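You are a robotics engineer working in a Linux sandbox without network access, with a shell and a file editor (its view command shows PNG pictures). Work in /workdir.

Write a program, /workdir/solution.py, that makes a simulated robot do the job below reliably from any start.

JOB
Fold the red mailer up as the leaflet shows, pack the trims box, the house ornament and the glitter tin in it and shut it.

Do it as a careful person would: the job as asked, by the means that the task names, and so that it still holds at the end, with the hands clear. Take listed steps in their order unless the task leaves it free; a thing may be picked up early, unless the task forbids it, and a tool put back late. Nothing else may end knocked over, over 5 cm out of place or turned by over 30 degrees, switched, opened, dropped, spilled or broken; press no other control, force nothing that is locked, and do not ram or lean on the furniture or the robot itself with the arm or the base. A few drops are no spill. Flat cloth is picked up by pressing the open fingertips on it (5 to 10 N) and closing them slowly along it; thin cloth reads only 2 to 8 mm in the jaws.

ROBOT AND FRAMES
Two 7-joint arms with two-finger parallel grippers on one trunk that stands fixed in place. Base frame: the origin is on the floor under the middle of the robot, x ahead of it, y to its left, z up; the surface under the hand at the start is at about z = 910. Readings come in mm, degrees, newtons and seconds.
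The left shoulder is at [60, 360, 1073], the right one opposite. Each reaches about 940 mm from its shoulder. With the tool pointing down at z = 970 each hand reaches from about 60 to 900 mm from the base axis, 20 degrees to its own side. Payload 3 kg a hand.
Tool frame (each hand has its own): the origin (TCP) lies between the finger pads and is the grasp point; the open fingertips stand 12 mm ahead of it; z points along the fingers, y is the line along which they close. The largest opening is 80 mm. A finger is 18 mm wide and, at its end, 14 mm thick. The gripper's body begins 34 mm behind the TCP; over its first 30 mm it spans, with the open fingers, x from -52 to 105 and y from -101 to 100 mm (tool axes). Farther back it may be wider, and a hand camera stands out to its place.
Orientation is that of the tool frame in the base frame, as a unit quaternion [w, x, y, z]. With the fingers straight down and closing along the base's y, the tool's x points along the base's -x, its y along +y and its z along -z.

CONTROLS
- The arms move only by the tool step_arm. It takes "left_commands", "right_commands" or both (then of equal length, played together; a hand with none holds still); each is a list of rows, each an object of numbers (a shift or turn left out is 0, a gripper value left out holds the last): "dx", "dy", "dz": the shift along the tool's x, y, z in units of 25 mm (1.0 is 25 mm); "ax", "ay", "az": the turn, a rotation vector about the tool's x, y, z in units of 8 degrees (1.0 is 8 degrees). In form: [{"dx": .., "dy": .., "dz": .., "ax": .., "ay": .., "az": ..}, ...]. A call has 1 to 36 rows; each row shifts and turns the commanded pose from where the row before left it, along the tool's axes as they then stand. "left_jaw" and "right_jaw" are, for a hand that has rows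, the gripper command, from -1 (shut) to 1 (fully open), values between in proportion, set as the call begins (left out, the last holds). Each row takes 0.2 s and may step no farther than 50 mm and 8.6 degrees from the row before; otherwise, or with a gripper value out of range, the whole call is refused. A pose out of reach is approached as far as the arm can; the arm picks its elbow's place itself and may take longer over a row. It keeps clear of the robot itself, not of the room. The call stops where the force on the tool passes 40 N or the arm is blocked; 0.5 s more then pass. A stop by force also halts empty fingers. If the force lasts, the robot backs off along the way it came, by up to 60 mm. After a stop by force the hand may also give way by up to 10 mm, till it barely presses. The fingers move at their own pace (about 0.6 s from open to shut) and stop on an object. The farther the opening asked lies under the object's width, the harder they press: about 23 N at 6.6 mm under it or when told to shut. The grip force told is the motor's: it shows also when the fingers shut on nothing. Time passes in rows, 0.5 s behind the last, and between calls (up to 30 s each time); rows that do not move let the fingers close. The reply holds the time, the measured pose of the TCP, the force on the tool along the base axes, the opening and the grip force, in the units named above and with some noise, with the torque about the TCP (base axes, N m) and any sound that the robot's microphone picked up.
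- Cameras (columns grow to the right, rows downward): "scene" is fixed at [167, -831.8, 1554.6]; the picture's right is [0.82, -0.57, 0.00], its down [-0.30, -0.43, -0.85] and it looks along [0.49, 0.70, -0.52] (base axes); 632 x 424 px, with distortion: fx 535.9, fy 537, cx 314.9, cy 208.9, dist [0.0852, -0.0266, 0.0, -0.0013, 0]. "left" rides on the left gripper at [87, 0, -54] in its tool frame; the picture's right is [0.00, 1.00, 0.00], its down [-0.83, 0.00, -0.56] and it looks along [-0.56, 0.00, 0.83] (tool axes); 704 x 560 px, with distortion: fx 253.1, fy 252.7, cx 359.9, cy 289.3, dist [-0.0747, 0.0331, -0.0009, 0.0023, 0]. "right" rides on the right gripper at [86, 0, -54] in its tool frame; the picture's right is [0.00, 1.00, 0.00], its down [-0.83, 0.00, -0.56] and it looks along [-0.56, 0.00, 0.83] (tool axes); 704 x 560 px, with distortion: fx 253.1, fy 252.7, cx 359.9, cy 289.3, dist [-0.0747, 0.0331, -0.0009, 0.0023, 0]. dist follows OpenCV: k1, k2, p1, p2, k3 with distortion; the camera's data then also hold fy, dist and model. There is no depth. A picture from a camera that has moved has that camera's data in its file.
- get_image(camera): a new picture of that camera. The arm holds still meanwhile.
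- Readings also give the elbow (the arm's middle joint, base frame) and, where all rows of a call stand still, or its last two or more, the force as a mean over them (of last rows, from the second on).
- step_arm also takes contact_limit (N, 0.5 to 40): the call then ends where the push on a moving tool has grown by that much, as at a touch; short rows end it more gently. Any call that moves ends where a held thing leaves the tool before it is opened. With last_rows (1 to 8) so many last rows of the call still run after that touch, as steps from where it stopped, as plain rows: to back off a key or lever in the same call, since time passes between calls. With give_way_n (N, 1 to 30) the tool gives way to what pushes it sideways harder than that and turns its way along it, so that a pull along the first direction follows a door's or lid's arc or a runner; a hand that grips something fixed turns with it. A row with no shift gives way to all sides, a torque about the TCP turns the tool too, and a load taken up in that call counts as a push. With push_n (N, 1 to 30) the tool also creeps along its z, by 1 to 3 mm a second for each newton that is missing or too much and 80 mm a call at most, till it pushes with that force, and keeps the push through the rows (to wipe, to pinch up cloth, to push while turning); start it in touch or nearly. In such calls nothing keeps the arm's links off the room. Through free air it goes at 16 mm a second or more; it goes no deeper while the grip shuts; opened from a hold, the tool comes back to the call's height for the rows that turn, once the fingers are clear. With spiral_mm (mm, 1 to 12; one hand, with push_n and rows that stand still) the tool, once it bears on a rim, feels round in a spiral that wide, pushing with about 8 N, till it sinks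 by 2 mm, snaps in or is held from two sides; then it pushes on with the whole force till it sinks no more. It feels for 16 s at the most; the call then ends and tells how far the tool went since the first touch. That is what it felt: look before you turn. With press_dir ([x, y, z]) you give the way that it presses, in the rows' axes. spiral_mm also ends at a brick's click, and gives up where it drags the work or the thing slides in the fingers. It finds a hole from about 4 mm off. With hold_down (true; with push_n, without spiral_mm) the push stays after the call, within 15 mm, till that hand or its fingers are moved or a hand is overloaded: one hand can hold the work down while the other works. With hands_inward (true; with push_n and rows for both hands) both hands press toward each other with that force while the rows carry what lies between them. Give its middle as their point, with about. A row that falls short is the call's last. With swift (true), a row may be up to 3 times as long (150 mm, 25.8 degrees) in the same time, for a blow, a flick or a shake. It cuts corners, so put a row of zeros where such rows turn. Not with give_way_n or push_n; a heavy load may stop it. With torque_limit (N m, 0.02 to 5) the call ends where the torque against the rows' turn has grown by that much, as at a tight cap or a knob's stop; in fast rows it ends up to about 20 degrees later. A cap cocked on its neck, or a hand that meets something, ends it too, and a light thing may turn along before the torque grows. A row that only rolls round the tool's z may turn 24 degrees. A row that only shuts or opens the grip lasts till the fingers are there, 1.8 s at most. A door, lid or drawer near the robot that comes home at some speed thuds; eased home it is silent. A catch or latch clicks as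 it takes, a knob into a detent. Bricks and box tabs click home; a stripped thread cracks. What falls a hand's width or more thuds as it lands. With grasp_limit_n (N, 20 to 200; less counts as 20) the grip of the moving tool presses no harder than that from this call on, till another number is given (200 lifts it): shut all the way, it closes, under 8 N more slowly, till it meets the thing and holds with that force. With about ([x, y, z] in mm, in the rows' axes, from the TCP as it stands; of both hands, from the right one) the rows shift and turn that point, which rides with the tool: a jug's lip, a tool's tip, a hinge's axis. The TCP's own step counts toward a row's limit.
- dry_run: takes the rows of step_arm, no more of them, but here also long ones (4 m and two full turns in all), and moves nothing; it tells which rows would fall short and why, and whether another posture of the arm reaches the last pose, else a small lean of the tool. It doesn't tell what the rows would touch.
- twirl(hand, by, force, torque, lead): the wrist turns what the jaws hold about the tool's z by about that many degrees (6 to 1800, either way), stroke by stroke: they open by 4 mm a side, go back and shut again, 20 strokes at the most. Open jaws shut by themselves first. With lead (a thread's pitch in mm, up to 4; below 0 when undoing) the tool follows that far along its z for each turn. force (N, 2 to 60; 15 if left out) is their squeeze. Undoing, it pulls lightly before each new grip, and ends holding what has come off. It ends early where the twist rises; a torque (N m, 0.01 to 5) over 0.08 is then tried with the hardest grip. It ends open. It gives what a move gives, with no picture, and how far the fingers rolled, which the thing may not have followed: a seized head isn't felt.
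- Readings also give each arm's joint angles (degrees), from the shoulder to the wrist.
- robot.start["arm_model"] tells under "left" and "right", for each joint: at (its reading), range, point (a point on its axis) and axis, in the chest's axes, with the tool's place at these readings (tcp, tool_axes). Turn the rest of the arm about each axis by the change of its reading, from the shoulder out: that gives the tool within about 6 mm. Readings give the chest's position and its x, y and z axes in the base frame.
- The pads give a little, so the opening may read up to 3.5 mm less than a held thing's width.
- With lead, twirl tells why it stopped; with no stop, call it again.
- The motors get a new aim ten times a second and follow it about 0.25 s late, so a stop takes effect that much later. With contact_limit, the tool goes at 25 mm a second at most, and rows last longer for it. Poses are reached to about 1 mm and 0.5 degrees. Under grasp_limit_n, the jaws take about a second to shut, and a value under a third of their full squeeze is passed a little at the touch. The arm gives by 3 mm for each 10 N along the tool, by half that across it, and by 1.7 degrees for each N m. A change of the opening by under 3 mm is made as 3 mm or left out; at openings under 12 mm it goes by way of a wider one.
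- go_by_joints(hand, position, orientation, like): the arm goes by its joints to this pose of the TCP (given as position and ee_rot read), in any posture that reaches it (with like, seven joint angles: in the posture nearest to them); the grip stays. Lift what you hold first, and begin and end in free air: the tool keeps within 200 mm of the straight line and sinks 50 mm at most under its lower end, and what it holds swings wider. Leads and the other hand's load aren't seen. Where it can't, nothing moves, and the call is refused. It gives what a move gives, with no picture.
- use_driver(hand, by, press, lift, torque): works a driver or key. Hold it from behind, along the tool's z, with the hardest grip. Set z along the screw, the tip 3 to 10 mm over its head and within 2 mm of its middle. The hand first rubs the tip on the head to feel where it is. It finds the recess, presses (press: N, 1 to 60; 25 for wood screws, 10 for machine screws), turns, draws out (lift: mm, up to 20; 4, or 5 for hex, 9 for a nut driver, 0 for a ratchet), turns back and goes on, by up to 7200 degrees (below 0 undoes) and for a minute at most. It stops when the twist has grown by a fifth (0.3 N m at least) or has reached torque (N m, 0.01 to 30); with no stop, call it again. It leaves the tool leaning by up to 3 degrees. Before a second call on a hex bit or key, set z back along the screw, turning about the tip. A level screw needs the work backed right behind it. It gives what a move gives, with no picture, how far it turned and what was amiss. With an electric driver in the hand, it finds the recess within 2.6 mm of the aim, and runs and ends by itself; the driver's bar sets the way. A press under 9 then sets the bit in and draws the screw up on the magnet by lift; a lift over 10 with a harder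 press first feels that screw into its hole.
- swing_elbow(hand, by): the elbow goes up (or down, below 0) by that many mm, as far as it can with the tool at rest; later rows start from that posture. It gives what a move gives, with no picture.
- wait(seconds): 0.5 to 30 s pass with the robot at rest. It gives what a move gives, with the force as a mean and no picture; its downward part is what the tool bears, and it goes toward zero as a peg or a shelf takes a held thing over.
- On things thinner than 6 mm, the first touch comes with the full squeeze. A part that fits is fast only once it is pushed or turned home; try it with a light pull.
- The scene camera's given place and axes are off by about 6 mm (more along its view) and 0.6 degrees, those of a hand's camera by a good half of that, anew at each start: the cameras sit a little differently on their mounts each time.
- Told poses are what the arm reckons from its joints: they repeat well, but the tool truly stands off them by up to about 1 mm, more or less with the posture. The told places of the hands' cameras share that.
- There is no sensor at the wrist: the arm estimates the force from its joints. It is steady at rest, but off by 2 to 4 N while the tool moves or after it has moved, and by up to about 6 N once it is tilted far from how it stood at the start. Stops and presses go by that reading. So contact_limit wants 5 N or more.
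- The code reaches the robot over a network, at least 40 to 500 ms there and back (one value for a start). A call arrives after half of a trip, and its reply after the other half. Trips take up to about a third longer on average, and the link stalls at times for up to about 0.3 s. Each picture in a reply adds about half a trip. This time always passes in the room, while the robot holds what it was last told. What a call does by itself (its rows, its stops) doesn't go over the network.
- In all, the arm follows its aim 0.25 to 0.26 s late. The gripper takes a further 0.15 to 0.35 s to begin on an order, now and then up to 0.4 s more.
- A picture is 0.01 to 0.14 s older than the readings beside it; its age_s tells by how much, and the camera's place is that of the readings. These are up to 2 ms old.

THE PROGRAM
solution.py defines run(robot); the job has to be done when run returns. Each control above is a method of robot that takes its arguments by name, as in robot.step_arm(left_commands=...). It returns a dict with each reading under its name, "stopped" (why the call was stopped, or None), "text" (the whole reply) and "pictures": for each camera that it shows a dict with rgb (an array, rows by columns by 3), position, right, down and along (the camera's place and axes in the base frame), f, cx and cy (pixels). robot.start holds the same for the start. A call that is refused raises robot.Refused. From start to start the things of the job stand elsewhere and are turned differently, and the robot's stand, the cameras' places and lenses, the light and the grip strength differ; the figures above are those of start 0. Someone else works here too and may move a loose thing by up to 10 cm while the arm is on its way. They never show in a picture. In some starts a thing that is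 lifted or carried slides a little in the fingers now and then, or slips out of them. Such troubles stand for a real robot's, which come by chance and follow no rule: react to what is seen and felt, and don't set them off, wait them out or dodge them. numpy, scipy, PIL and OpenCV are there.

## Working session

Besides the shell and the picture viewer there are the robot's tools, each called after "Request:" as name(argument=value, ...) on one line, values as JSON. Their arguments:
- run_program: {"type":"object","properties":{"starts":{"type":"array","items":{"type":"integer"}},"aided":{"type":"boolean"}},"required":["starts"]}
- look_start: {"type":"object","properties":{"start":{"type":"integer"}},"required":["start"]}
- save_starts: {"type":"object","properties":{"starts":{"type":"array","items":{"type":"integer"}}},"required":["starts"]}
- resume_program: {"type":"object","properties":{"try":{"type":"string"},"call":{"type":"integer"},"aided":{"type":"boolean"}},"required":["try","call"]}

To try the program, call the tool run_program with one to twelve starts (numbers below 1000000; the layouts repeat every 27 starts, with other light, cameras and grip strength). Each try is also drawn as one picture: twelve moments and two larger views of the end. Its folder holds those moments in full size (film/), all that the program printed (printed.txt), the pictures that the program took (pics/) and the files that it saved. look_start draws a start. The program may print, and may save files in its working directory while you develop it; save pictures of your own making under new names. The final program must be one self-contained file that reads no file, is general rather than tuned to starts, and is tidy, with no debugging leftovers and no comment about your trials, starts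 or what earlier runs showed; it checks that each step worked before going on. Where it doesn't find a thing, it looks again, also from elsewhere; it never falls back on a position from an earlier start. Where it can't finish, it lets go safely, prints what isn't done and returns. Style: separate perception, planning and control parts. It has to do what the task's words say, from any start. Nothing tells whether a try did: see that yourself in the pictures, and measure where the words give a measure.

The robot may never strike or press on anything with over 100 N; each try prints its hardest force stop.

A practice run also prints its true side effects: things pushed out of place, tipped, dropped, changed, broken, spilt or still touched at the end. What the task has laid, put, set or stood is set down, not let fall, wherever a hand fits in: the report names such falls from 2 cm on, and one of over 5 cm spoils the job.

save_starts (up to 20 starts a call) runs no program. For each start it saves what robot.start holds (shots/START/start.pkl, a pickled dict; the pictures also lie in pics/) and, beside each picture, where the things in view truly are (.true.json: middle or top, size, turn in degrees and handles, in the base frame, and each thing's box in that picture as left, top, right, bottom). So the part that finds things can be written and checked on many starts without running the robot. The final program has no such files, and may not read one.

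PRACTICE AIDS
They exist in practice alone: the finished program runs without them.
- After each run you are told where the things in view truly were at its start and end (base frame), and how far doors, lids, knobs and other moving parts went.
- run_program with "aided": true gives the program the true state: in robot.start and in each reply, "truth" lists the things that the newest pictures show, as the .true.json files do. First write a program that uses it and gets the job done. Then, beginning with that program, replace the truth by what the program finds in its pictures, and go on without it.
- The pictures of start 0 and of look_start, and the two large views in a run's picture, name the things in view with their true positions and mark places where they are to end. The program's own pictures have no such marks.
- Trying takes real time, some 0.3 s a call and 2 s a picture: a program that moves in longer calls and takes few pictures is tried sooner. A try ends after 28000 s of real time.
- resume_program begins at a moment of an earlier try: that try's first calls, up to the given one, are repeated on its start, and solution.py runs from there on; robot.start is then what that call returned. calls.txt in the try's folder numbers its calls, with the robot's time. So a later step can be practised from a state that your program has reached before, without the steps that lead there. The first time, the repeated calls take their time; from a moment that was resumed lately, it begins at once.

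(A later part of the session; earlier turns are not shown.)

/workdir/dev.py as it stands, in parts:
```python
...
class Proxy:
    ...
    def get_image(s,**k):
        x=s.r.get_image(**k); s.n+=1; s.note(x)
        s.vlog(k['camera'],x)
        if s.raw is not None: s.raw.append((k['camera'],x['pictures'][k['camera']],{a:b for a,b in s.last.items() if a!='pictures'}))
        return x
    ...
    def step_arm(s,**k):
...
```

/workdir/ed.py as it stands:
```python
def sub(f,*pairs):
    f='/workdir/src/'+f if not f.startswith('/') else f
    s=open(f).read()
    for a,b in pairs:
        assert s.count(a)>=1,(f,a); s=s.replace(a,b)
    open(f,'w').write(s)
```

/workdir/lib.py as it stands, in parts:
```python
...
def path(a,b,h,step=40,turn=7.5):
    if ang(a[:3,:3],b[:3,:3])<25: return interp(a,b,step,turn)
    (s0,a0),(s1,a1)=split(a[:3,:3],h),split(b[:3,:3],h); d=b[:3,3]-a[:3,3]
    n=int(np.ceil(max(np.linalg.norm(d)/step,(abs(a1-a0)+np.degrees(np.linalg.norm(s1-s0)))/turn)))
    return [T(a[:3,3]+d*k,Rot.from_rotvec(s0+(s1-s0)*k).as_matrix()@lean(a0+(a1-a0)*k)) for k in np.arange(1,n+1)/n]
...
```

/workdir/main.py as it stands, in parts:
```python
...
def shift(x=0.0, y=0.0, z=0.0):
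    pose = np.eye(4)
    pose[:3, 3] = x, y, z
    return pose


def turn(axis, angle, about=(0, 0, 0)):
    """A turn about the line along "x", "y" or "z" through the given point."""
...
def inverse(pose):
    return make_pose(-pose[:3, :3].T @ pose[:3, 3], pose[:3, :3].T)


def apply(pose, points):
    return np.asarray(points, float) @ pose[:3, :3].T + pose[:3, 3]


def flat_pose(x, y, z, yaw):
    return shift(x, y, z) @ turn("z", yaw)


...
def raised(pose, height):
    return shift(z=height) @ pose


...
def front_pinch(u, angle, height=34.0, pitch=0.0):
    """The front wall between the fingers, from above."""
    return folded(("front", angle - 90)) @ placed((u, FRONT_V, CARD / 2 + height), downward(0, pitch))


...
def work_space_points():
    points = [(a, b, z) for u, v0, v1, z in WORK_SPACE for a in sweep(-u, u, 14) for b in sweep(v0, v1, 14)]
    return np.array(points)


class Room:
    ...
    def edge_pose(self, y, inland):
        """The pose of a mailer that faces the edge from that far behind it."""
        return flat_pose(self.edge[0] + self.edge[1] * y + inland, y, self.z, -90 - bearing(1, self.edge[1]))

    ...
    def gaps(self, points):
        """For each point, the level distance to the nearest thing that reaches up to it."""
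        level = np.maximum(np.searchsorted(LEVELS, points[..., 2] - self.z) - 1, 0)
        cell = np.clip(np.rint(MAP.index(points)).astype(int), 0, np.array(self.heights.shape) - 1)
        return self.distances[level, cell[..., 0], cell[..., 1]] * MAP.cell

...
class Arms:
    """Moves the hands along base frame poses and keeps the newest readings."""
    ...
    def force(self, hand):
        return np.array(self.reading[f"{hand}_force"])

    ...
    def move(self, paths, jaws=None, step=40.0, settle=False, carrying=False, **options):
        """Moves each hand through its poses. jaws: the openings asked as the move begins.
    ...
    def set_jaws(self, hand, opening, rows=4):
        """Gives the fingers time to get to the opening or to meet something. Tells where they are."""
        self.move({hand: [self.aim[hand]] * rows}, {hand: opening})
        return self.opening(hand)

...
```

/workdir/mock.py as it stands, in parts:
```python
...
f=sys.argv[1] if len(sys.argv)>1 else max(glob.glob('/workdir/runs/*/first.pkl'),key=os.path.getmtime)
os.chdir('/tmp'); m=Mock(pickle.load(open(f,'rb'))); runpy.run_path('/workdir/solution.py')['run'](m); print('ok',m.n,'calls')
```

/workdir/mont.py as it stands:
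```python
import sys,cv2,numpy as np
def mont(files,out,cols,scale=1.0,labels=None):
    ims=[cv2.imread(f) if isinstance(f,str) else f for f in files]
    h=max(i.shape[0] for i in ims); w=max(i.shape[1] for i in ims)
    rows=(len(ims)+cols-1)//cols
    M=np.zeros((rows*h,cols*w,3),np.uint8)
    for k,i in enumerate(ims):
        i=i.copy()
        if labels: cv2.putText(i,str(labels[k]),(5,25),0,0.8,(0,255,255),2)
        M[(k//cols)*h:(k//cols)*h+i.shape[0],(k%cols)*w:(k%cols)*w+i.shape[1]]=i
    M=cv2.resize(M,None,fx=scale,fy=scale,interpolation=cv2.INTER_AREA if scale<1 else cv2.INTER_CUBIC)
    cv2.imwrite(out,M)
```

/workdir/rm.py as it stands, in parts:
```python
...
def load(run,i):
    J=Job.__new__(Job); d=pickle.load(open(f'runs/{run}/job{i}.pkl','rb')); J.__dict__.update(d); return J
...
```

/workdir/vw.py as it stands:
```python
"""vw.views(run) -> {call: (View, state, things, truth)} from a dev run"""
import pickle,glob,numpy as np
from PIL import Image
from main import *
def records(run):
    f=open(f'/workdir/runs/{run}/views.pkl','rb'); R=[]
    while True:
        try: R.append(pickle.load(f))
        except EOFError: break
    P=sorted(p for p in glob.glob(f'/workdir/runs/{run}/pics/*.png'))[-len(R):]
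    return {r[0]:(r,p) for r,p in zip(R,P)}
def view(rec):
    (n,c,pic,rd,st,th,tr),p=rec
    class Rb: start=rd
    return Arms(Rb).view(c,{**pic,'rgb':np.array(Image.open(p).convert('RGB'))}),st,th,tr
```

Request:
resume_program(try="133_start72", call=521, aided=true)

```text
start 72: the program ran to its end; ended at 803 s after 5 calls; force stops 0; side effects: none; picture: runs/138_start72/film.png
truly, at the start (base frame, mm): red mailer middle [577.0, 135.0, 911.0], turned -74.0 degrees; trims box middle [751.0, -64.0, 919.0], turned -100.0 degrees; red mailer inside top [581.0, 136.0, 913.0], turned -74.0 degrees; house ornament middle [500.0, -110.0, 919.0], turned 30.0 degrees; glitter tin middle [661.0, -161.0, 919.0], turned -16.0 degrees; red mailer left wall top middle [530.0, 298.0, 911.0], turned to 0.0 degrees (shut 90.0, open 0.0); red mailer left inner wall middle [520.0, 334.0, 911.0], turned to 0.0 degrees (shut 90.0, open 0.0); red mailer left outer wall middle [541.0, 262.0, 911.0], turned to -0.0 degrees (shut 90.0, open 0.0); red mailer left back ear middle [628.0, 273.0, 911.0], turned to 0.0 degrees (shut 90.0, open 0.0); red mailer left front ear middle [461.0, 226.0, 911.0], turned to -0.0 degrees (shut 90.0, open 0.0); snowy tree middle [565.0, -257.0, 957.0], turned -90.0 degrees; red door gable middle [502.0, -350.0, 975.0], turned -135.0 degrees; snowy tree middle [618.0, -310.0, 957.0], turned -90.0 degrees; dishwasher tablet middle [620.0, 460.0, 917.0], turned -66.0 degrees; red mailer left lid wing middle [714.0, 290.0, 911.0], turned to 0.0 degrees (shut 90.0, open 0.0); window wall middle [472.0, -320.0, 949.0], turned -135.0 degrees
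truly, at the end (base frame, mm): red mailer middle [574.0, 98.0, 911.0], turned -91.0 degrees; trims box middle [576.0, 154.0, 922.0], turned -92.0 degrees; red mailer inside top [578.0, 98.0, 913.0], turned -91.0 degrees; house ornament middle [576.0, 42.0, 922.0], turned -90.0 degrees; glitter tin middle [572.0, 98.0, 922.0], turned -17.0 degrees; red mailer front wall middle [520.0, 99.0, 945.0], turned to 90.9 degrees (shut 90.0, open 0.0); red mailer right front ear middle [543.0, 4.0, 944.0], turned to 89.5 degrees (shut 90.0, open 0.0); red mailer right wall top middle [573.0, 3.0, 980.0], turned to 89.2 degrees (shut 90.0, open 0.0); red mailer right inner wall middle [573.0, 7.0, 946.0], turned to 90.2 degrees (shut 90.0, open 0.0); red mailer right outer wall middle [573.0, 0.0, 946.0], turned to 89.6 degrees (shut 90.0, open 0.0); red mailer left lid wing middle [606.0, 185.0, 1032.0], turned to 90.3 degrees (shut 90.0, open 0.0); red mailer right back ear middle [603.0, 3.0, 944.0], turned to 89.5 degrees (shut 90.0, open 0.0); red mailer left wall top middle [575.0, 194.0, 980.0], turned to 89.4 degrees (shut 90.0, open 0.0); red mailer back wall middle [628.0, 98.0, 946.0], turned to 89.4 degrees (shut 90.0, open 0.0); red mailer lid middle [630.0, 98.0, 1032.0], turned to -0.6 degrees (shut 90.0, open 0.0); red mailer left outer wall middle [575.0, 197.0, 946.0], turned to 89.6 degrees (shut 90.0, open 0.0)
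truly, parts that move: red mailer left wall top turns from 90 (shut) to 0 (open) degrees: 0 at the start, -0.1 to 99.2 on the way, 89.4 at the end; red mailer left inner wall turns from 90 (shut) to 0 (open) degrees: 0 at the start, -0.1 to 109.4 on the way, 90 at the end; red mailer left outer wall turns from 90 (shut) to 0 (open) degrees: -0 at the start, -0 to 90.4 on the way, 89.6 at the end; red mailer left back ear turns from 90 (shut) to 0 (open) degrees: 0 at the start, -26.6 to 132.3 on the way, 89.5 at the end; red mailer left front ear turns from 90 (shut) to 0 (open) degrees: -0 at the start, -28.1 to 123.8 on the way, 89.5 at the end; red mailer left lid wing turns from 90 (shut) to 0 (open) degrees: 0 at the start, -0.6 to 169.6 on the way, 90.3 at the end; red mailer right outer wall turns from 90 (shut) to 0 (open) degrees: -0 at the start, -1.5 to 90.4 on the way, 89.6 at the end; red mailer right wall top turns from 90 (shut) to 0 (open) degrees: 0 at the start, -0.3 to 98.2 on the way, 89.2 at the end
jaw 797.5 (array([566.,  98., 912.]), -90.0, 0) [90.4] 16.3 [504.9, 57.4, 963.1] [0.9, -0.7, -0.4]
dip 798.9 (array([566.,  98., 911.]), -90.0, 0) [91.1] 16.0 [506.1, 57.6, 962.5] [-1.9, -5.0, 16.5]
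wider 801.1 (array([575.,  99., 911.]), -90.0, 0) [91.1] 34.4 [506.3, 57.8, 962.5] [1.5, 1.3, 0.9]
up 801.9 (array([574.,  98., 911.]), -91.0, 0) [91.0] 34.4 [504.8, 57.3, 968.3] [1.3, -0.3, 0.3]
up 802.8 (array([574.,  98., 911.]), -91.0, 0) [90.9] 34.4 [505.2, 58.1, 983.0] [-1.3, -1.0, 0.1]
```

```bash
cd /workdir && cat > solution.py <<'E'
import sys; sys.path.insert(0,'/workdir')
import numpy as np
def show(tag,x):
    T={t['name']:t for t in x.get('truth') or []}; m=T.get('red mailer')
    print(tag,m and m['centre'],[round(t['now'],1) for k,t in T.items() if k[11:] in('front wall',)],x['right_gripper_width'],x['right_position'][2],x['right_force'][2])
def run(robot):
    show('start',robot.start)
    show('open',robot.step_arm(right_commands=[{}]*3,right_jaw=24/40-1))
    x=robot.step_arm(right_commands=[{'dz':-1.4}]*3+[{'ax':-0.9}]*5); robot.get_image(camera='right')
E
grep -n "let_go" runs/133_start8[13]/log.txt | grep fold_wing | cut -c1-120
```

```text
runs/133_start81/log.txt:389:  .#559 t=930 fold_wing>let_go:1759 r p[462  57 963] F[ 0 -2  0] w30.4 g0 llw=92 | [ 11  15
runs/133_start81/log.txt:390:  .#561 t=931 fold_wing>let_go:1760 r p[ 461   57 1074] F[ 1 -1 -2] w30.4 g0 llw=92 | [ 10 
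runs/133_start81/log.txt:403:  .#584 t=972 fold_wing>let_go:1759 l p[462 142 964] F[0 0 0] w29.8 g0 llw=92 | [ 29  -6   
runs/133_start81/log.txt:404:  .#586 t=974 fold_wing>let_go:1760 l p[ 462  142 1074] F[ 0 -1 -2] w29.8 g0 llw=92 | [ 28 
runs/133_start83/log.txt:404:  .#563 t=985 fold_wing>let_go:1759 r p[506  57 963] F[-1  0  1] w29.6 g0 llw=92 | [ 12  20
runs/133_start83/log.txt:405:  .#565 t=987 fold_wing>let_go:1760 r p[ 505   57 1074] F[-1  1  0] w29.6 g0 llw=92 | [ 10 
runs/133_start83/log.txt:418:  .#588 t=1029 fold_wing>let_go:1759 l p[505 142 964] F[-1 -2  2] w29.6 g0 rlw=93 llw=92 | 
runs/133_start83/log.txt:419:  .#590 t=1031 fold_wing>let_go:1760 l p[ 503  142 1074] F[-1 -2  2] w29.6 g0 rlw=93 llw=92
```

Request:
resume_program(try="133_start82", call=518, aided=true)

```text
start 82: the program ran to its end; ended at 877 s after 3 calls; force stops 0; side effects: none; picture: runs/139_start82/film.png
truly, at the start (base frame, mm): red mailer middle [615.0, 42.0, 911.0], turned -70.0 degrees; trims box middle [830.0, -233.0, 919.0], turned 9.0 degrees; red mailer inside top [619.0, 43.0, 913.0], turned -70.0 degrees; house ornament middle [814.0, -134.0, 919.0], turned -63.0 degrees; glitter tin middle [602.0, -238.0, 919.0], turned 59.0 degrees; red mailer left wall top middle [556.0, 201.0, 911.0], turned to 0.0 degrees (shut 90.0, open 0.0); red mailer left inner wall middle [543.0, 236.0, 911.0], turned to 0.0 degrees (shut 90.0, open 0.0); red mailer left outer wall middle [569.0, 166.0, 911.0], turned to -0.0 degrees (shut 90.0, open 0.0); red mailer left front ear middle [493.0, 123.0, 911.0], turned to -0.0 degrees (shut 90.0, open 0.0); window wall middle [492.0, -440.0, 949.0], turned -135.0 degrees; red mailer left back ear middle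 [655.0, 183.0, 911.0], turned to 0.0 degrees (shut 90.0, open 0.0); dishwasher tablet middle [670.0, 310.0, 917.0], turned -66.0 degrees; window wall middle [522.0, -470.0, 949.0], turned -135.0 degrees; red door gable middle [552.0, -500.0, 975.0], turned -135.0 degrees; snowy tree middle [615.0, -407.0, 957.0], turned -90.0 degrees; red mailer front wall middle [533.0, 11.0, 911.0], turned to -0.0 degrees (shut 90.0, open 0.0)
truly, at the end (base frame, mm): red mailer middle [539.0, 17.0, 965.0], turned -98.0 degrees; trims box middle [610.0, 72.0, 922.0], turned -98.0 degrees; red mailer inside top [541.0, 17.0, 962.0], turned -98.0 degrees; house ornament middle [585.0, -37.0, 922.0], turned -72.0 degrees; glitter tin middle [585.0, 25.0, 922.0], turned 132.0 degrees; red mailer front wall middle [572.0, 13.0, 1020.0], turned to 89.1 degrees (shut 90.0, open 0.0); red mailer right front ear middle [559.0, -81.0, 996.0], turned to 89.5 degrees (shut 90.0, open 0.0); red mailer right inner wall middle [561.0, -78.0, 966.0], turned to 89.0 degrees (shut 90.0, open 0.0); red mailer right outer wall middle [560.0, -85.0, 966.0], turned to 89.6 degrees (shut 90.0, open 0.0); red mailer left front ear middle [584.0, 107.0, 996.0], turned to 89.5 degrees (shut 90.0, open 0.0); red mailer right wall top middle [594.0, -86.0, 966.0], turned to 90.4 degrees (shut 90.0, open 0.0); red mailer left inner wall middle [586.0, 103.0, 966.0], turned to 88.7 degrees (shut 90.0, open 0.0); red mailer right back ear middle [560.0, -81.0, 935.0], turned to 89.5 degrees (shut 90.0, open 0.0); red mailer left outer wall middle [586.0, 111.0, 966.0], turned to 89.6 degrees (shut 90.0, open 0.0); red mailer back wall middle [574.0, 13.0, 911.0], turned to 89.5 degrees (shut 90.0, open 0.0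); red mailer left wall top middle [619.0, 103.0, 966.0], turned to 90.7 degrees (shut 90.0, open 0.0)
truly, parts that move: red mailer left wall top turns from 90 (shut) to 0 (open) degrees: 0 at the start, 0 to 99.3 on the way, 90.7 at the end; red mailer left inner wall turns from 90 (shut) to 0 (open) degrees: 0 at the start, 0 to 98.9 on the way, 88.7 at the end; red mailer left outer wall turns from 90 (shut) to 0 (open) degrees: -0 at the start, -0 to 90.4 on the way, 89.6 at the end; red mailer left front ear turns from 90 (shut) to 0 (open) degrees: -0 at the start, -27.9 to 125.3 on the way, 89.5 at the end; red mailer left back ear turns from 90 (shut) to 0 (open) degrees: 0 at the start, -25.4 to 133.5 on the way, 89.5 at the end; red mailer front wall turns from 90 (shut) to 0 (open) degrees: -0 at the start, -0 to 147.4 on the way, 89.1 at the end; red mailer right outer wall turns from 90 (shut) to 0 (open) degrees: -0 at the start, -0.7 to 90.4 on the way, 89.6 at the end; red mailer right front ear turns from 90 (shut) to 0 (open) degrees: -0 at the start, -27.9 to 122.6 on the way, 89.5 at the end
start [567.0, 51.0, 912.0] [90.2] 2.4 962.9 0.9
open [577.0, 52.0, 912.0] [90.7] 24.1 962.9 0.5
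```

```bash
cd /workdir && python - <<'E'
import mont,glob,cv2,vw
R=vw.records('133_start82')
ks=[k for k in R if 500<k<516]; print(ks)
a=cv2.imread(R[ks[-1]][1]); b=cv2.imread(R[ks[-3]][1])
mont.mont([a,b],'m1.png',2,1.2)
E
sed -n 108,160p src/p1_model.py; grep -n "def hand_parts" -A16 src/p*.py | cut -d- -f3-
```

```text
[504, 509, 510, 515]
    return shift(z=height) @ pose


CARD = 3.0                                       # thickness; the creases lie in its middle
FRONT_V, BACK_V, LID_V, TUCK_V = -54.1, 54.1, 122.1, 226.0
EAR_U, WING_U, OUTER_U, TOP_U, INNER_U, END_U = 94.9, 86.7, 98.3, 166.2, 173.1, 238.5
FRONT_HEIGHT = 67.3


def blank_panels():
    """name: (parent, the crease's axis, its place, its sense, outline) of the flat blank."""
    def strip(u, v0, v1):
        return [(-u, v0), (u, v0), (u, v1), (-u, v1)]

    panels = {
        "base": (None, "x", 0, 0, strip(OUTER_U, FRONT_V, BACK_V)),
        "front": ("base", "x", FRONT_V, -1, strip(EAR_U, FRONT_V - FRONT_HEIGHT, FRONT_V)),
        "back": ("base", "x", BACK_V, 1, strip(EAR_U, BACK_V, LID_V)),
        "lid": ("back", "x", LID_V, 1, strip(WING_U, LID_V, TUCK_V)),
        "tuck": ("lid", "x", TUCK_V, 1, [(-82, TUCK_V), (82, TUCK_V), (82, 270), (76, 281),
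                                         (65, 286.6), (-65, 286.6), (-76, 281), (-82, 270)]),
    }
    ear = [(EAR_U, 57), (144.3, 57), (144.3, 103.7), (118, 118.2), (EAR_U, 119.3)]
    flaps = {
        "front ear": ("front", EAR_U, [(u, -v) for u, v in ear]),
        "back ear": ("back", EAR_U, ear),
        "wing": ("lid", WING_U, [(WING_U, 123), (105, 127.6), (123, 140), (136, 153.5), (145.3, 168.5),
                                 (145.3, 198), (WING_U, 219.3)]),
        "outer": ("base", OUTER_U, [(OUTER_U, -55.4), (TOP_U, -55.4), (TOP_U, 55.4),
                                    (OUTER_U, 55.4)]),
        "top": ("outer", TOP_U, [(TOP_U, -51.4), (INNER_U, -51.4), (INNER_U, 51.4), (TOP_U, 51.4)]),
        "inner": ("top", INNER_U, [(INNER_U, -51.4), (END_U, -47.9), (END_U, 47.9), (INNER_U, 51.4)]),
    }
    for (side, sign), (name, (parent, u, outline)) in itertools.product(SIDES.items(), flaps.items()):
        parent = f"{side} {parent}" if parent in flaps else parent
        panels[f"{side} {name}"] = (parent, "y", sign * u, -sign, [(sign * a, b) for a, b in outline])
    return panels


PANELS = blank_panels()
CREASES = list(PANELS)[1:]


def hangs_on(panel, crease):
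    return panel is not None and (panel == crease or hangs_on(PANELS[panel][0], crease))


BEYOND = {crease: np.array([hangs_on(panel, crease) for panel in PANELS]) for crease in CREASES}


def rolled_side(side):
    """The angles of that side's creases once its wall is rolled in."""
    return {f"{side} {name}": 89.5 for name in ("outer", "top", "inner", "front ear", "back ear")}
src/p1_model.py:200:def hand_parts(opening):
    """The gripper as convex parts, each given by its corners in the tool frame."""
    parts = [
        corners((-19, 19), (-101, 101), (-34,)) + corners((-26, 26), (-98, 98), (-100,)),
        corners((-34, 34), (-90, 90), (-105, -150)),
        corners((-52, -26), (-17, 17), (-45, -82)),
        [(x, y, z) for x, z in ((78, -61), (96, -48), (110, -69), (91, -83)) for y in (-14, 14)],
        [(x, y, z) for x, z in ((26, -90), (26, -102), (82, -66), (86, -78)) for y in (-6, 6)],
        [(45 * cos(a), 45 * sin(a), z) for a in range(0, 360, 45) for z in (-105, -WRIST - 50)],
    ]
    for s in (1, -1):
        pad, back = s * opening / 2, s * (opening / 2 + FINGER)
        waist = corners((-HALF_FINGER, HALF_FINGER), (pad, back), (-8,))
        parts.append(waist + corners((-HALF_FINGER, HALF_FINGER), (pad, back), (TIP,)))
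        parts.append(waist + corners((-10.5, 10.5), (pad + 2 * s, back + 12 * s), (-34,)))
    return [np.array(part, float) for part in parts]
```

View /workdir/m1.png

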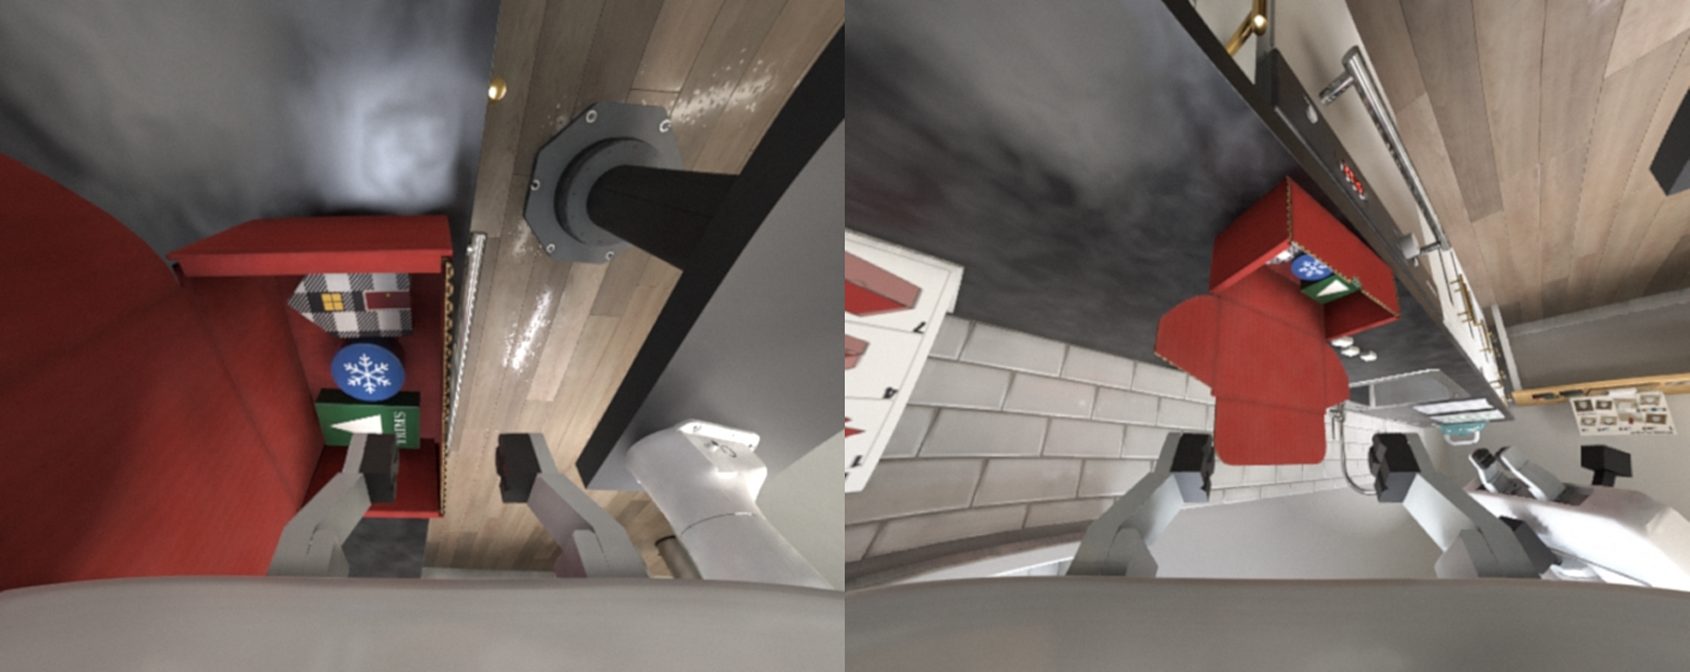

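```bash
cd /workdir && cat > solution.py <<'E'
import sys; sys.path.insert(0,'/workdir')
from main import *
def run(robot):
    arms=Arms(robot); rng=np.random.default_rng(1); H='right'
    def M():
        m={t['name']:t for t in arms.reading['truth']}['red mailer']; return flat_pose(*m['centre'][:2],910,m['yaw'])
    home=M()
    for h,mode in [(52,'plain'),(44,'plain'),(38,'plain'),(48,'plain'),(56,'plain'),(52,'two'),(52,'limit')]:
        o=[]
        for k in range(10):
            dv,dz,yaw=rng.uniform(-3,3),rng.uniform(-1,1),rng.uniform(-1,1)
            rel=shift(0,dv,dz)@front_pinch(42,89.5,h)@turn('z',yaw)
            arms.move({H:[M()@rel]*3},{H:36},settle=True,**({'grasp_limit_n':20} if mode=='limit' else {}))
            if mode=='two': arms.set_jaws(H,8)
            w=arms.set_jaws(H,0,rows=7 if mode=='limit' else 4); g=arms.reading['right_finger_force']
            arms.move({H:[home@shift(y=-dv)@rel]*2})
            a=M(); arms.set_jaws(H,20,rows=3); d=(inverse(a)@M())[1,3]
            s='%+.0f:%.0f'%(dv,d)
            if abs(d)>3.5:
                for n in range(3):
                    p=arms.aim[H]; arms.move({H:[raised(p,-10)]*3}); f=arms.force(H)[2]; arms.set_jaws(H,28+8*n,rows=3); arms.move({H:[p]*2})
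                    a=M(); arms.move({H:[shift(x=5*np.sign(d))@p]*2+[p]*0}); e=(inverse(a)@M())[1,3]; s+='[F%.0f,%.0f]'%(f,e)
                    if abs(e)<2: break
            o.append(s)
        print(h,mode,'w%.1f g%.0f'%(w,g),*o)
E
```

```text
(no output)
```

Request:
resume_program(try="133_start82", call=517, aided=true)

```text
start 82: the program ran to its end; ended at 1394 s after 314 calls; force stops 0; side effects: none; picture: runs/140_start82/film.png
truly, at the start (base frame, mm): red mailer middle [615.0, 42.0, 911.0], turned -70.0 degrees; trims box middle [830.0, -233.0, 919.0], turned 9.0 degrees; red mailer inside top [619.0, 43.0, 913.0], turned -70.0 degrees; house ornament middle [814.0, -134.0, 919.0], turned -63.0 degrees; glitter tin middle [602.0, -238.0, 919.0], turned 59.0 degrees; red mailer left wall top middle [556.0, 201.0, 911.0], turned to 0.0 degrees (shut 90.0, open 0.0); red mailer left inner wall middle [543.0, 236.0, 911.0], turned to 0.0 degrees (shut 90.0, open 0.0); red mailer left outer wall middle [569.0, 166.0, 911.0], turned to -0.0 degrees (shut 90.0, open 0.0); red mailer left front ear middle [493.0, 123.0, 911.0], turned to -0.0 degrees (shut 90.0, open 0.0); window wall middle [492.0, -440.0, 949.0], turned -135.0 degrees; red mailer left back ear middle [655.0, 183.0, 911.0], turned to 0.0 degrees (shut 90.0, open 0.0); dishwasher tablet middle [670.0, 310.0, 917.0], turned -66.0 degrees; window wall middle [522.0, -470.0, 949.0], turned -135.0 degrees; red door gable middle [552.0, -500.0, 975.0], turned -135.0 degrees; snowy tree middle [615.0, -407.0, 957.0], turned -90.0 degrees; red mailer front wall middle [533.0, 11.0, 911.0], turned to -0.0 degrees (shut 90.0, open 0.0)
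truly, at the end (base frame, mm): red mailer middle [567.0, 50.0, 911.0], turned -85.0 degrees; trims box middle [562.0, 105.0, 922.0], turned -88.0 degrees; red mailer inside top [571.0, 50.0, 913.0], turned -85.0 degrees; house ornament middle [570.0, -5.0, 922.0], turned -84.0 degrees; glitter tin middle [562.0, 48.0, 922.0], turned 63.0 degrees; red mailer front wall middle [513.0, 45.0, 945.0], turned to 89.8 degrees (shut 90.0, open 0.0); red mailer right front ear middle [546.0, -48.0, 944.0], turned to 89.5 degrees (shut 90.0, open 0.0); red mailer right inner wall middle [576.0, -41.0, 946.0], turned to 90.1 degrees (shut 90.0, open 0.0); red mailer right wall top middle [576.0, -45.0, 980.0], turned to 89.3 degrees (shut 90.0, open 0.0); red mailer right outer wall middle [576.0, -49.0, 946.0], turned to 89.6 degrees (shut 90.0, open 0.0); red mailer right back ear middle [606.0, -42.0, 944.0], turned to 89.5 degrees (shut 90.0, open 0.0); red mailer back wall middle [621.0, 55.0, 946.0], turned to 89.7 degrees (shut 90.0, open 0.0); red mailer lid middle [622.0, 55.0, 1032.0], turned to -0.5 degrees (shut 90.0, open 0.0); red mailer left front ear middle [528.0, 141.0, 944.0], turned to 89.5 degrees (shut 90.0, open 0.0); red mailer left inner wall middle [559.0, 141.0, 946.0], turned to 89.3 degrees (shut 90.0, open 0.0); red mailer right lid wing middle [633.0, -57.0, 1032.0], turned to -0.5 degrees (shut 90.0, open 0.0)
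truly, parts that move: red mailer left wall top turns from 90 (shut) to 0 (open) degrees: 0 at the start, 0 to 99.3 on the way, 90.2 at the end; red mailer left inner wall turns from 90 (shut) to 0 (open) degrees: 0 at the start, 0 to 98.9 on the way, 89.3 at the end; red mailer left outer wall turns from 90 (shut) to 0 (open) degrees: -0 at the start, -0 to 90.4 on the way, 89.6 at the end; red mailer left front ear turns from 90 (shut) to 0 (open) degrees: -0 at the start, -27.9 to 125.3 on the way, 89.5 at the end; red mailer left back ear turns from 90 (shut) to 0 (open) degrees: 0 at the start, -25.4 to 133.5 on the way, 89.5 at the end; red mailer front wall turns from 90 (shut) to 0 (open) degrees: -0 at the start, -0 to 147.4 on the way, 89.8 at the end; red mailer right outer wall turns from 90 (shut) to 0 (open) degrees: -0 at the start, -0.7 to 90.4 on the way, 89.6 at the end; red mailer right front ear turns from 90 (shut) to 0 (open) degrees: -0 at the start, -27.9 to 122.6 on the way, 89.5 at the end
52 plain w2.7 g44 +0:-1 +3:0 +2:0 -3:-1 -1:-1 -0:-1 -2:2 -1:0 +3:1 -1:0
44 plain w2.7 g44 +0:0 +2:-0 -3:0 -3:-1 +1:0 +0:0 -2:0 +2:0 -2:0 +2:0
38 plain w2.4 g44 -1:0 +1:0 -2:0 +3:0 +2:1 -3:0 +2:-0 -2:0 +2:0 -2:-0
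48 plain w2.4 g44 +1:0 -3:0 -2:0 +1:0 +2:0 -1:0 +3:0 -3:0 +1:0 -0:0
56 plain w2.7 g44 +1:1 -1:0 -2:0 -1:0 +3:0 +2:0 +1:0 -0:0 +0:7[F20,0] +2:0
52 two w2.4 g44 +3:7[F1,0] +2:2 -2:0 +2:0 +1:7[F-1,0] -1:0 -2:0 -1:1 -1:0 -0:-0
52 limit w2.7 g23 +1:0 +2:8[F21,0] +3:8[F22,0] +1:0 -1:0 -0:1 -2:-7[F1,0] -1:1 +2:0 -1:0
```

```bash
cd /workdir && python - <<'E'
import ed
ed.sub('/workdir/solution.py',("[(52,'plain'),(44,'plain'),(38,'plain'),(48,'plain'),(56,'plain'),(52,'two'),(52,'limit')]","[(42,'plain'),(45,'plain'),(48,'plain'),(52,'plain'),(34,'plain')]"),("range(10)","range(30)"),("default_rng(1)","default_rng(2)"),
("@turn('z',yaw)","@turn('z',yaw)@turn('x',rng.uniform(-1.5,1.5))"),("s='%+.0f:%.0f'%(dv,d)","s='%.0f'%abs(d)"))
E
```

```text
(no output)
```

Request:
resume_program(try="133_start82", call=517, aided=true)

```text
start 82: the program ran to its end; ended at 1850 s after 608 calls; force stops 0; side effects: none; picture: runs/141_start82/film.png
truly, at the start (base frame, mm): red mailer middle [615.0, 42.0, 911.0], turned -70.0 degrees; trims box middle [830.0, -233.0, 919.0], turned 9.0 degrees; red mailer inside top [619.0, 43.0, 913.0], turned -70.0 degrees; house ornament middle [814.0, -134.0, 919.0], turned -63.0 degrees; glitter tin middle [602.0, -238.0, 919.0], turned 59.0 degrees; red mailer left wall top middle [556.0, 201.0, 911.0], turned to 0.0 degrees (shut 90.0, open 0.0); red mailer left inner wall middle [543.0, 236.0, 911.0], turned to 0.0 degrees (shut 90.0, open 0.0); red mailer left outer wall middle [569.0, 166.0, 911.0], turned to -0.0 degrees (shut 90.0, open 0.0); red mailer left front ear middle [493.0, 123.0, 911.0], turned to -0.0 degrees (shut 90.0, open 0.0); window wall middle [492.0, -440.0, 949.0], turned -135.0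 degrees; red mailer left back ear middle [655.0, 183.0, 911.0], turned to 0.0 degrees (shut 90.0, open 0.0); dishwasher tablet middle [670.0, 310.0, 917.0], turned -66.0 degrees; window wall middle [522.0, -470.0, 949.0], turned -135.0 degrees; red door gable middle [552.0, -500.0, 975.0], turned -135.0 degrees; snowy tree middle [615.0, -407.0, 957.0], turned -90.0 degrees; red mailer front wall middle [533.0, 11.0, 911.0], turned to -0.0 degrees (shut 90.0, open 0.0)
truly, at the end (base frame, mm): red mailer middle [568.0, 50.0, 911.0], turned -85.0 degrees; trims box middle [564.0, 104.0, 922.0], turned -87.0 degrees; red mailer inside top [572.0, 50.0, 913.0], turned -85.0 degrees; house ornament middle [565.0, -8.0, 922.0], turned -85.0 degrees; glitter tin middle [560.0, 44.0, 922.0], turned 65.0 degrees; red mailer front wall middle [514.0, 44.0, 945.0], turned to 89.7 degrees (shut 90.0, open 0.0); red mailer right inner wall middle [576.0, -41.0, 946.0], turned to 90.6 degrees (shut 90.0, open 0.0); red mailer right outer wall middle [577.0, -49.0, 946.0], turned to 89.6 degrees (shut 90.0, open 0.0); red mailer right wall top middle [577.0, -45.0, 980.0], turned to 88.8 degrees (shut 90.0, open 0.0); red mailer back wall middle [621.0, 55.0, 946.0], turned to 89.8 degrees (shut 90.0, open 0.0); red mailer left front ear middle [528.0, 141.0, 944.0], turned to 89.5 degrees (shut 90.0, open 0.0); red mailer left inner wall middle [559.0, 140.0, 946.0], turned to 89.5 degrees (shut 90.0, open 0.0); red mailer lid middle [622.0, 55.0, 1032.0], turned to -0.5 degrees (shut 90.0, open 0.0); red mailer left outer wall middle [558.0, 148.0, 946.0], turned to 89.6 degrees (shut 90.0, open 0.0); red mailer left wall top middle [558.0, 144.0, 980.0], turned to 89.9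 degrees (shut 90.0, open 0.0); dishwasher start button middle [512.0, -18.0, 791.0], slid to -0.0 (shut 0.0, open 2.0)
truly, parts that move: red mailer left wall top turns from 90 (shut) to 0 (open) degrees: 0 at the start, 0 to 90.8 on the way, 89.9 at the end; red mailer left inner wall turns from 90 (shut) to 0 (open) degrees: 0 at the start, 0 to 89.5 on the way, 89.5 at the end; red mailer left outer wall turns from 90 (shut) to 0 (open) degrees: -0 at the start, -0 to 89.6 on the way, 89.6 at the end; red mailer left front ear turns from 90 (shut) to 0 (open) degrees: -0 at the start, -0 to 89.5 on the way, 89.5 at the end; red mailer left back ear turns from 90 (shut) to 0 (open) degrees: 0 at the start, 0 to 0 on the way, 0 at the end; red mailer front wall turns from 90 (shut) to 0 (open) degrees: -0 at the start, -0 to 91.1 on the way, 89.7 at the end; red mailer right front ear turns from 90 (shut) to 0 (open) degrees: 89.5 at the start, 89.5 to 89.5 on the way, 89.5 at the end; red mailer right inner wall turns from 90 (shut) to 0 (open) degrees: 88.9 at the start, 88.9 to 90.6 on the way, 90.6 at the end
42 plain w2.7 g44 0 0 0 0 0 1 0 0 0 0 1 0 0 0 0 0 0 0 1 0 0 0 0 0 0 0 0 1 0 0
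45 plain w2.7 g44 0 1 0 1 0 0 1 0 0 0 0 0 0 0 0 0 0 0 0 0 0 0 0 0 0 0 0 0 0 0
48 plain w2.4 g45 1 0 0 0 0 0 0 0 0 0 1 0 0 1 0 0 0 0 0 0 0 0 0 0 0 0 0 1 0 0
52 plain w2.7 g44 1 0 1 0 1 0 0 0 0 0 0 0 0 1 0 1 1 1 0 0 0 0 0 0 9[F17,0] 6[F-2,0] 0 0 0 1
34 plain w2.7 g44 0 1 0 0 1 0 0 0 0 0 1 0 0 1 0 0 0 0 0 0 1 1 1 0 0 1 0 0 0 1
```

```bash
cd /workdir && python - <<'E'
import vw,pickle,numpy as np
from main import *
R=vw.records('133_start77')
print([(n,r[1][0],[tuple(int(a) for a in t['centre'][1:]) for t in r[6] if 'tree' in t['name']]) for n,(r,p) in R.items() if n<425])
for i in (1,2,3,8): print(i,pickle.load(open('runs/133_start77/job%d.pkl'%i,'rb'))['work_pose'][:2,3])
E
sed -n 8,50p runs/133_start77/log.txt | grep -v "MOVED" | cut -c1-125
```

```text
[(3, 'r', []), (4, 'l', []), (7, 'r', []), (8, 'l', []), (11, 'r', []), (12, 'l', []), (13, 's', []), (16, 'r', []), (19, 'r', []), (25, 'r', [(-310, 957)]), (39, 'r', [(-310, 957), (-257, 957)]), (44, 'r', [(-257, 957), (-310, 957)]), (58, 'r', [(-310, 957), (-257, 957)]), (61, 'r', []), (62, 'l', []), (66, 'r', []), (67, 'l', []), (77, 'r', []), (78, 'l', []), (83, 'r', []), (84, 'l', []), (94, 'l', []), (118, 'r', []), (119, 'l', []), (128, 'r', []), (183, 'r', []), (184, 'l', []), (189, 'r', []), (198, 'r', []), (199, 'l', []), (204, 'r', []), (245, 'r', []), (246, 'l', []), (251, 'l', []), (292, 'r', []), (293, 'l', []), (298, 'l', []), (348, 'r', []), (349, 'l', []), (354, 'r', []), (412, 'r', []), (413, 'l', []), (419, 'r', [(-310, 957), (-207, 935)])]
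1 [550.43392462  90.        ]
2 [550.43392462  90.        ]
3 [560.  90.]
8 [560.  90.]
== 1 lay the blank out call 19 t=28
  .#21 t=45 stand_by>travel:1795 l p[ 430  391 1201] F[-1 -1 -1] w80.0 g0  | [-10 -34   4 132   2  82  -7]
  .#24 t=52 pick_up>come_over:1908 r p[ 517  -60 1022] F[-1 -1  0] w69.9 g0  | [ 35   2  -3 125   8  51 -75]
 #25 house ornament True [ 514  -59 -169] err (array([-0.5, -2. ,  0. ,  0.1]), 0) [250.2 -82.3   9. ]
  .#27 t=54 pick_up>grip:1938 r p[514 -58 959] F[-1 -1  1] w69.9 g0  | [ 34   7  -2 128  10  43 -76]
  .#28 t=56 pick_up>grip:1939 r p[512 -56 927] F[ 0 -2  1] w69.9 g0  | [ 34  10  -2 129  11  38 -77]
  .#29 t=58 pick_up>grip:1940 r p[512 -56 927] F[ 0 -2  1] w49.3 g41  HELD[2.  0.7 7.9] tilt 1 | [ 34  10  -2 129  11  38 -77
  .#30 t=60 pick_up>grip:1941 r p[513 -59 958] F[ 0 -1  0] w49.3 g42  HELD[1.2 0.4 7.3] tilt 1 | [ 34   7  -2 128  10  43 -76
  .#34 t=69 park>carry:1996 r p[ 675 -220  959] F[-1  0  1] w49.3 g42  HELD[ 1.7 -0.   7. ] tilt 1 | [  13   24   -1  100    
  .#35 t=71 lay_out>park:2011 r p[ 674 -220  927] F[ 0 -1  1] w49.3 g42  HELD[1.7 0.2 6.7] tilt 1 | [  13   26    0  102    2
  .#36 t=73 lay_out>park:2012 r p[ 674 -220  927] F[-1 -1  1] w70.2 g0  | [  13   26    0  102    2   58 -169]
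  .#38 t=75 park>come_over:1908 r p[ 680 -220 1022] F[ 0 -1  2] w70.2 g0  | [  12   21    0   96    1   70 -168]
 #39 house ornament True [ 676 -222  -91] err (array([ 1.4, -1.6,  0. , -0.5]), 0) [390.8  98.6   9. ]
  .#40 t=86 stand_by>travel:1795 l p[ 430  391 1201] F[ 2 -1  0] w80.0 g0  | [-10 -34   4 132   2  82  -7]
  .#43 t=91 pick_up>come_over:1908 r p[ 562 -163 1022] F[ 0 -2  0] w70.2 g0  | [ -14    4   36  122   -4   58 -209]
 #44 glitter tin True [ 561 -165   39] err (array([ 0.6, -1. ,  0. , 30.7]), 0) [350.3 -22.7   9. ]
  .#46 t=93 pick_up>grip:1938 r p[ 561 -163  959] F[0 0 2] w70.2 g0  | [ -13   10   36  126   -9   50 -205]
  .#47 t=95 pick_up>grip:1939 r p[ 561 -165  927] F[0 0 1] w70.2 g0  | [ -12   13   34  127  -13   45 -203]
  .#48 t=98 pick_up>grip:1940 r p[ 561 -165  927] F[-1  0  2] w49.9 g42  HELD[-0.1 -0.2  7.7] tilt 0 | [ -12   13   34  127  
  .#49 t=99 pick_up>grip:1941 r p[ 562 -163  958] F[-1 -1 -1] w49.9 g42  HELD[-0.4 -0.1  7.3] tilt 0 | [ -13   10   35  126  
  .#53 t=110 park>carry:1996 r p[ 719 -380  959] F[ 0 -1  1] w49.9 g42  HELD[-0.3 -0.7  7.4] tilt 0 | [ -19   29   21   97  -
  .#54 t=111 lay_out>park:2011 r p[ 718 -380  928] F[-2 -2  1] w49.9 g42  HELD[ 0.3 -0.6  7.5] tilt 1 | [ -19   31   20   98 
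  .#55 t=114 lay_out>park:2012 r p[ 718 -379  928] F[-2 -2  2] w69.9 g0  | [ -19   31   20   98  -13   56 -188]
  .#57 t=116 park>come_over:1908 r p[ 720 -378 1022] F[-1 -1  0] w69.9 g0  | [ -20   25   22   93  -11   67 -190]
 #58 glitter tin True [ 719 -379    0] err (array([ 1.4, -1.4,  0. , 30.8]), 0) [541.9 161.8   9. ]
  .#60 t=122 overlook>travel:1795 r p[ 627   23 1135] F[-1 -2  1] w69.9 g0 l p[ 626  324 1136] F[-2 -1  1] w80.0 g0  | [  7  
  .#65 t=128 lay_out>slide:2063 r p[562  30 984] F[-1  0  0] w29.9 g0 l p[714 306 984] F[ 0 -1  0] w29.9 g0  | [ 17  20  23 1
 #67 check slide>check_place:1731 0.81 [-0.3 -1.4 -0.1]
  .#68 t=131 lay_out>slide:2067 r p[561  31 930] F[ 0 -1  1] w29.9 g0 l p[715 306 929] F[0 0 0] w29.9 g0  | [ 18  25  22 109 
  .#69 t=133 lay_out>slide:2068 r p[562  30 924] F[-1 -1  2] w29.9 g0 l p[715 306 924] F[-1  0  1] w29.9 g0  | [ 18  26  22 1
  .#70 t=134 lay_out>slide:2069 r p[567  33 924] F[-2 -2  1] w29.9 g0 l p[710 301 925] F[0 0 0] w29.9 g0  | [ 18  27  22 107 
  .#72 t=140 lay_out>slide:2070 r p[509 -64 924] F[-1 -1  1] w29.9 g0 l p[615 220 925] F[1 0 0] w30.2 g0  | [ 10  10  24 131 
  .#73 t=141 lay_out>slide:2072 r p[508 -65 930] F[ 0 -1  1] w29.9 g0 l p[617 221 931] F[ 1 -1 -1] w29.9 g0  | [ 10  10  24 1
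  .#74 t=143 lay_out>slide:2074 r p[508 -66 985] F[-1 -1  0] w29.9 g0 l p[617 222 986] F[1 0 2] w29.9 g0  | [  9   4  25 129 
  .#76 t=148 overlook>travel:1795 r p[ 592  -60 1136] F[-1  0  1] w29.9 g0 l p[ 592  241 1136] F[0 0 1] w29.9 g0  | [  6   3 
== 2 raise the front wall call 78 t=148
```

```bash
cd /workdir && cat rm.py; sed -n 175,265p src/p3_things.py; python - <<'E'
import pickle,numpy as np,glob
from main import *
np.set_printoptions(precision=1,suppress=True,linewidth=200)
pts=work_space_points()
for r in ['133_start77','133_start72','133_start79','133_start83','133_start78','133_start73']:
    d=pickle.load(open('runs/%s/job1.pkl'%r,'rb')); room=d['room']
    print(r,d['work_pose'][1,3],np.array([np.log1p(np.exp(-room.gaps(apply(room.edge_pose(y,93),pts))/10).sum()) for y in range(0,241,20)]))
E
```

```text
"""rm.load(run,i) -> job ; rm.draw(job) -> map picture"""
import pickle,cv2
from main import *
np.set_printoptions(precision=1,suppress=True,linewidth=200)
def load(run,i):
    J=Job.__new__(Job); d=pickle.load(open(f'runs/{run}/job{i}.pkl','rb')); J.__dict__.update(d); return J
def draw(room,things={},state=None,pts=()):
    h=room.holding(things,state).heights; im=cv2.applyColorMap(np.uint8(np.clip(h*0.85+(h>0)*25,0,255)),cv2.COLORMAP_JET)[...,::-1].copy(); im[h==0]=0
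    for n,P in things.items(): im[room.footprint(n,P)]=255
    for p in pts:
        i=np.rint(MAP.index(p)).astype(int).clip(0,np.array(h.shape)-1); im[i[...,0],i[...,1]]=(255,0,255)
    return cv2.resize(im[::-1,::-1],None,fx=2,fy=2,interpolation=cv2.INTER_NEAREST)
                        key=lambda option: match(option, rest))
        best = max(best, (match(place, rest), flat_pose(*place[:2], z, place[2]), rest), key=lambda fit: fit[0])
    return best


def bare_counter(view, state):
    """Which pixels have the colour of the counter round the mailer, and which are also smooth."""
    ring = apply(mailer_pose(state), [(280 * cos(a), 70 + 260 * sin(a), 0) for a in range(0, 360, 3)])
    ring = view.project(ring, state)
    colours = sample(view.rgb, ring)[sample(view.shown, ring) > 0.99]
    if len(colours) < 15:
        return np.zeros((2, *view.shown.shape), np.float32)
    level = colours.mean(1)
    relative = (view.rgb + 10) / (np.median(colours[level <= np.percentile(level, 70)], 0) + 10)
    plain = (relative.max(-1) < 1.9) & (np.ptp(relative, axis=-1) < 0.22 * relative.mean(-1))
    shade = np.log(relative.mean(-1))
    rough = np.abs(cv2.GaussianBlur(shade, (0, 0), 0.8) - cv2.GaussianBlur(shade, (0, 0), 3))
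    smooth = cv2.GaussianBlur(rough, (0, 0), 3) < 0.02
    return np.float32([plain * view.shown, (plain & smooth) * view.shown])


def find_counter_edge(views, state):
    """The counter's front edge as (x at y = 0, x per y), or None. Seen from over the counter it is
    a long line of change, with bare counter behind it, that keeps its place from view to view."""
    grid = Grid((200, 760), (-400, 520), 2.0)
    slopes = np.arange(-0.06, 0.061, 0.003)
    lines = 0
    for view in views:
        pixels = grid.pixels(view, state["z"], state)
        colours = np.log(cv2.GaussianBlur(sample(view.rgb, pixels), (7, 1), 0) + 15)
        change = np.minimum(np.linalg.norm(np.gradient(colours, axis=0), axis=-1), 0.2)
        blank = cv2.dilate(sample(view.red, pixels), np.ones((9, 9))) > 0.5
        plain = sample(bare_counter(view, state)[0], pixels)
        foreign = sample(view.shown, pixels) * (1 - plain) * ~blank
        behind = np.roll(cv2.blur(plain, (1, 9)), -8, 0) * (1 - np.roll(cv2.blur(foreign, (1, 61)), -34, 0)) ** 2
        change *= (sample(view.shown, pixels) > 0.99) & ~blank & (grid.x < view.pose(state)[0, 3] - 10)
        change *= behind * np.minimum(detail(view, grid.points(state["z"]), state), 0.5)
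        shears = [np.array([[1, 0, 0], [k, 1, k * grid.corner[1] / grid.cell]]) for k in slopes]
        sums = np.array([cv2.warpAffine(change, shear, change.shape[::-1],
                                        flags=cv2.WARP_INVERSE_MAP + cv2.INTER_LINEAR).sum(1) for shear in shears])
        lines = lines + np.sqrt(np.maximum(sums - ndimage.median_filter(sums, (1, 15)), 0) + 0.5) - np.sqrt(0.5)
    k, row = np.unravel_index(lines[:, 2:-2].argmax(), lines[:, 2:-2].shape)
    peak = lines[k, row:row + 5]
    if peak.max() < 2:
        return None
    return grid.corner[0] + grid.cell * np.average(row + np.arange(5), weights=peak ** 2), slopes[k]


MAP = Grid((300, 1204), (-700, 700), 4.0)
LEVELS = np.array([3, 12, 24, 40, 60, 85, 110, 150, 200, 260])


def carve_heights(views, state):
    """How high something may stand on each cell of the MAP: all that no view sees through to bare
    counter."""
    grid = Grid((302, 1200), (-698, 700), 2 * MAP.cell)
    points = np.array([grid.points(state["z"] + level) for level in LEVELS])
    open_ground, free = np.zeros(grid.x.shape, bool), np.zeros(points.shape[:-1], bool)
    for view in views:
        plain, smooth = bare_counter(view, state)
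        pixels = view.project(points, state)
        open_ground |= sample(cv2.erode(plain, np.ones((3, 3))), pixels[0]) > 0.99
        free |= sample(smooth, pixels) > 0.99
        free[LEVELS > 100] |= sample(cv2.erode(plain, np.ones((7, 7))), pixels[LEVELS > 100]) > 0.99
    open_ground |= ndimage.binary_dilation(grid.cover(blank_outlines(mailer_pose(state))))
    heights = np.concatenate([[0], LEVELS[1:], [500]])[np.cumprod(~free, 0).sum(0)]
    return np.where(ndimage.binary_dilation(~open_ground), heights, 0.0).repeat(2, 0).repeat(2, 1)


def slope_heights(views, state, place):
    """The same where a printed face, such as the leaflet's, leans back behind a place. Two views
    show such a face alike only if it is taken to lie where it does."""
    greys = [np.log(view.rgb.mean(-1) + 20) for view in views]
    prints = [(cv2.GaussianBlur(grey, (0, 0), 1.5) - cv2.GaussianBlur(grey, (0, 0), 6)) * view.shown
              for grey, view in zip(greys, views)]

    def likeness(y, height, face, pool):
        foot, skew, lean = face
        points = np.stack([foot + skew * (y - place[1]) + lean * height, y, state["z"] + height], -1)
        a, b = (sample(image, view.project(points, state)) for image, view in zip(prints, views))
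        return pool(a * b) / np.sqrt((pool(a * a) + 1e-3) * (pool(b * b) + 1e-3))

    patch = np.meshgrid(place[1] + np.arange(-120, 121, 6), np.arange(10, 151, 5.0))
    face, steps = np.array([place[0] + 110, 0, 0.6]), np.array([7, 0.08, 0.16])
    for counts in ((13, 3, 2), (2, 2, 2), (2, 2, 2), (2, 2, 2)):
        options = face + steps * list(itertools.product(*(range(-count, count + 1) for count in counts)))
        face, steps = max(options, key=lambda option: likeness(*patch, option, np.mean)), steps / 2
    behind = MAP.x - face[0] - face[1] * (MAP.y - place[1])
    heights = np.maximum(behind, 0) / max(face[2], 0.1)
    alike = likeness(MAP.y, heights, face, partial(ndimage.gaussian_filter, sigma=24 / MAP.cell)) > 0.6
    return np.where(alike & (behind > -20) & (likeness(*patch, face, np.mean) > 0.6), heights + 10, 500)
133_start77 90.0 [4.9 4.7 4.5 4.3 4.  3.8 3.6 3.5 3.4 3.3 3.3 3.5 3.7]
133_start72 180.0 [5.  4.8 4.6 4.3 4.1 3.8 3.5 3.2 3.  2.7 2.7 2.9 3.1]
133_start79 195.0 [4.8 4.5 4.2 4.  3.7 3.4 3.  2.5 2.2 1.8 1.5 2.  2.3]
133_start83 140.0 [4.9 4.6 4.4 4.1 3.8 3.6 3.3 3.  2.8 2.7 2.7 3.  3.3]
133_start78 195.0 [4.9 4.7 4.4 4.2 3.8 3.6 3.3 3.1 2.8 2.4 2.2 2.4 2.7]
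133_start73 140.0 [4.5 4.2 4.  3.7 3.3 3.  2.5 1.8 1.9 2.2 2.4 2.9 3.4]
```

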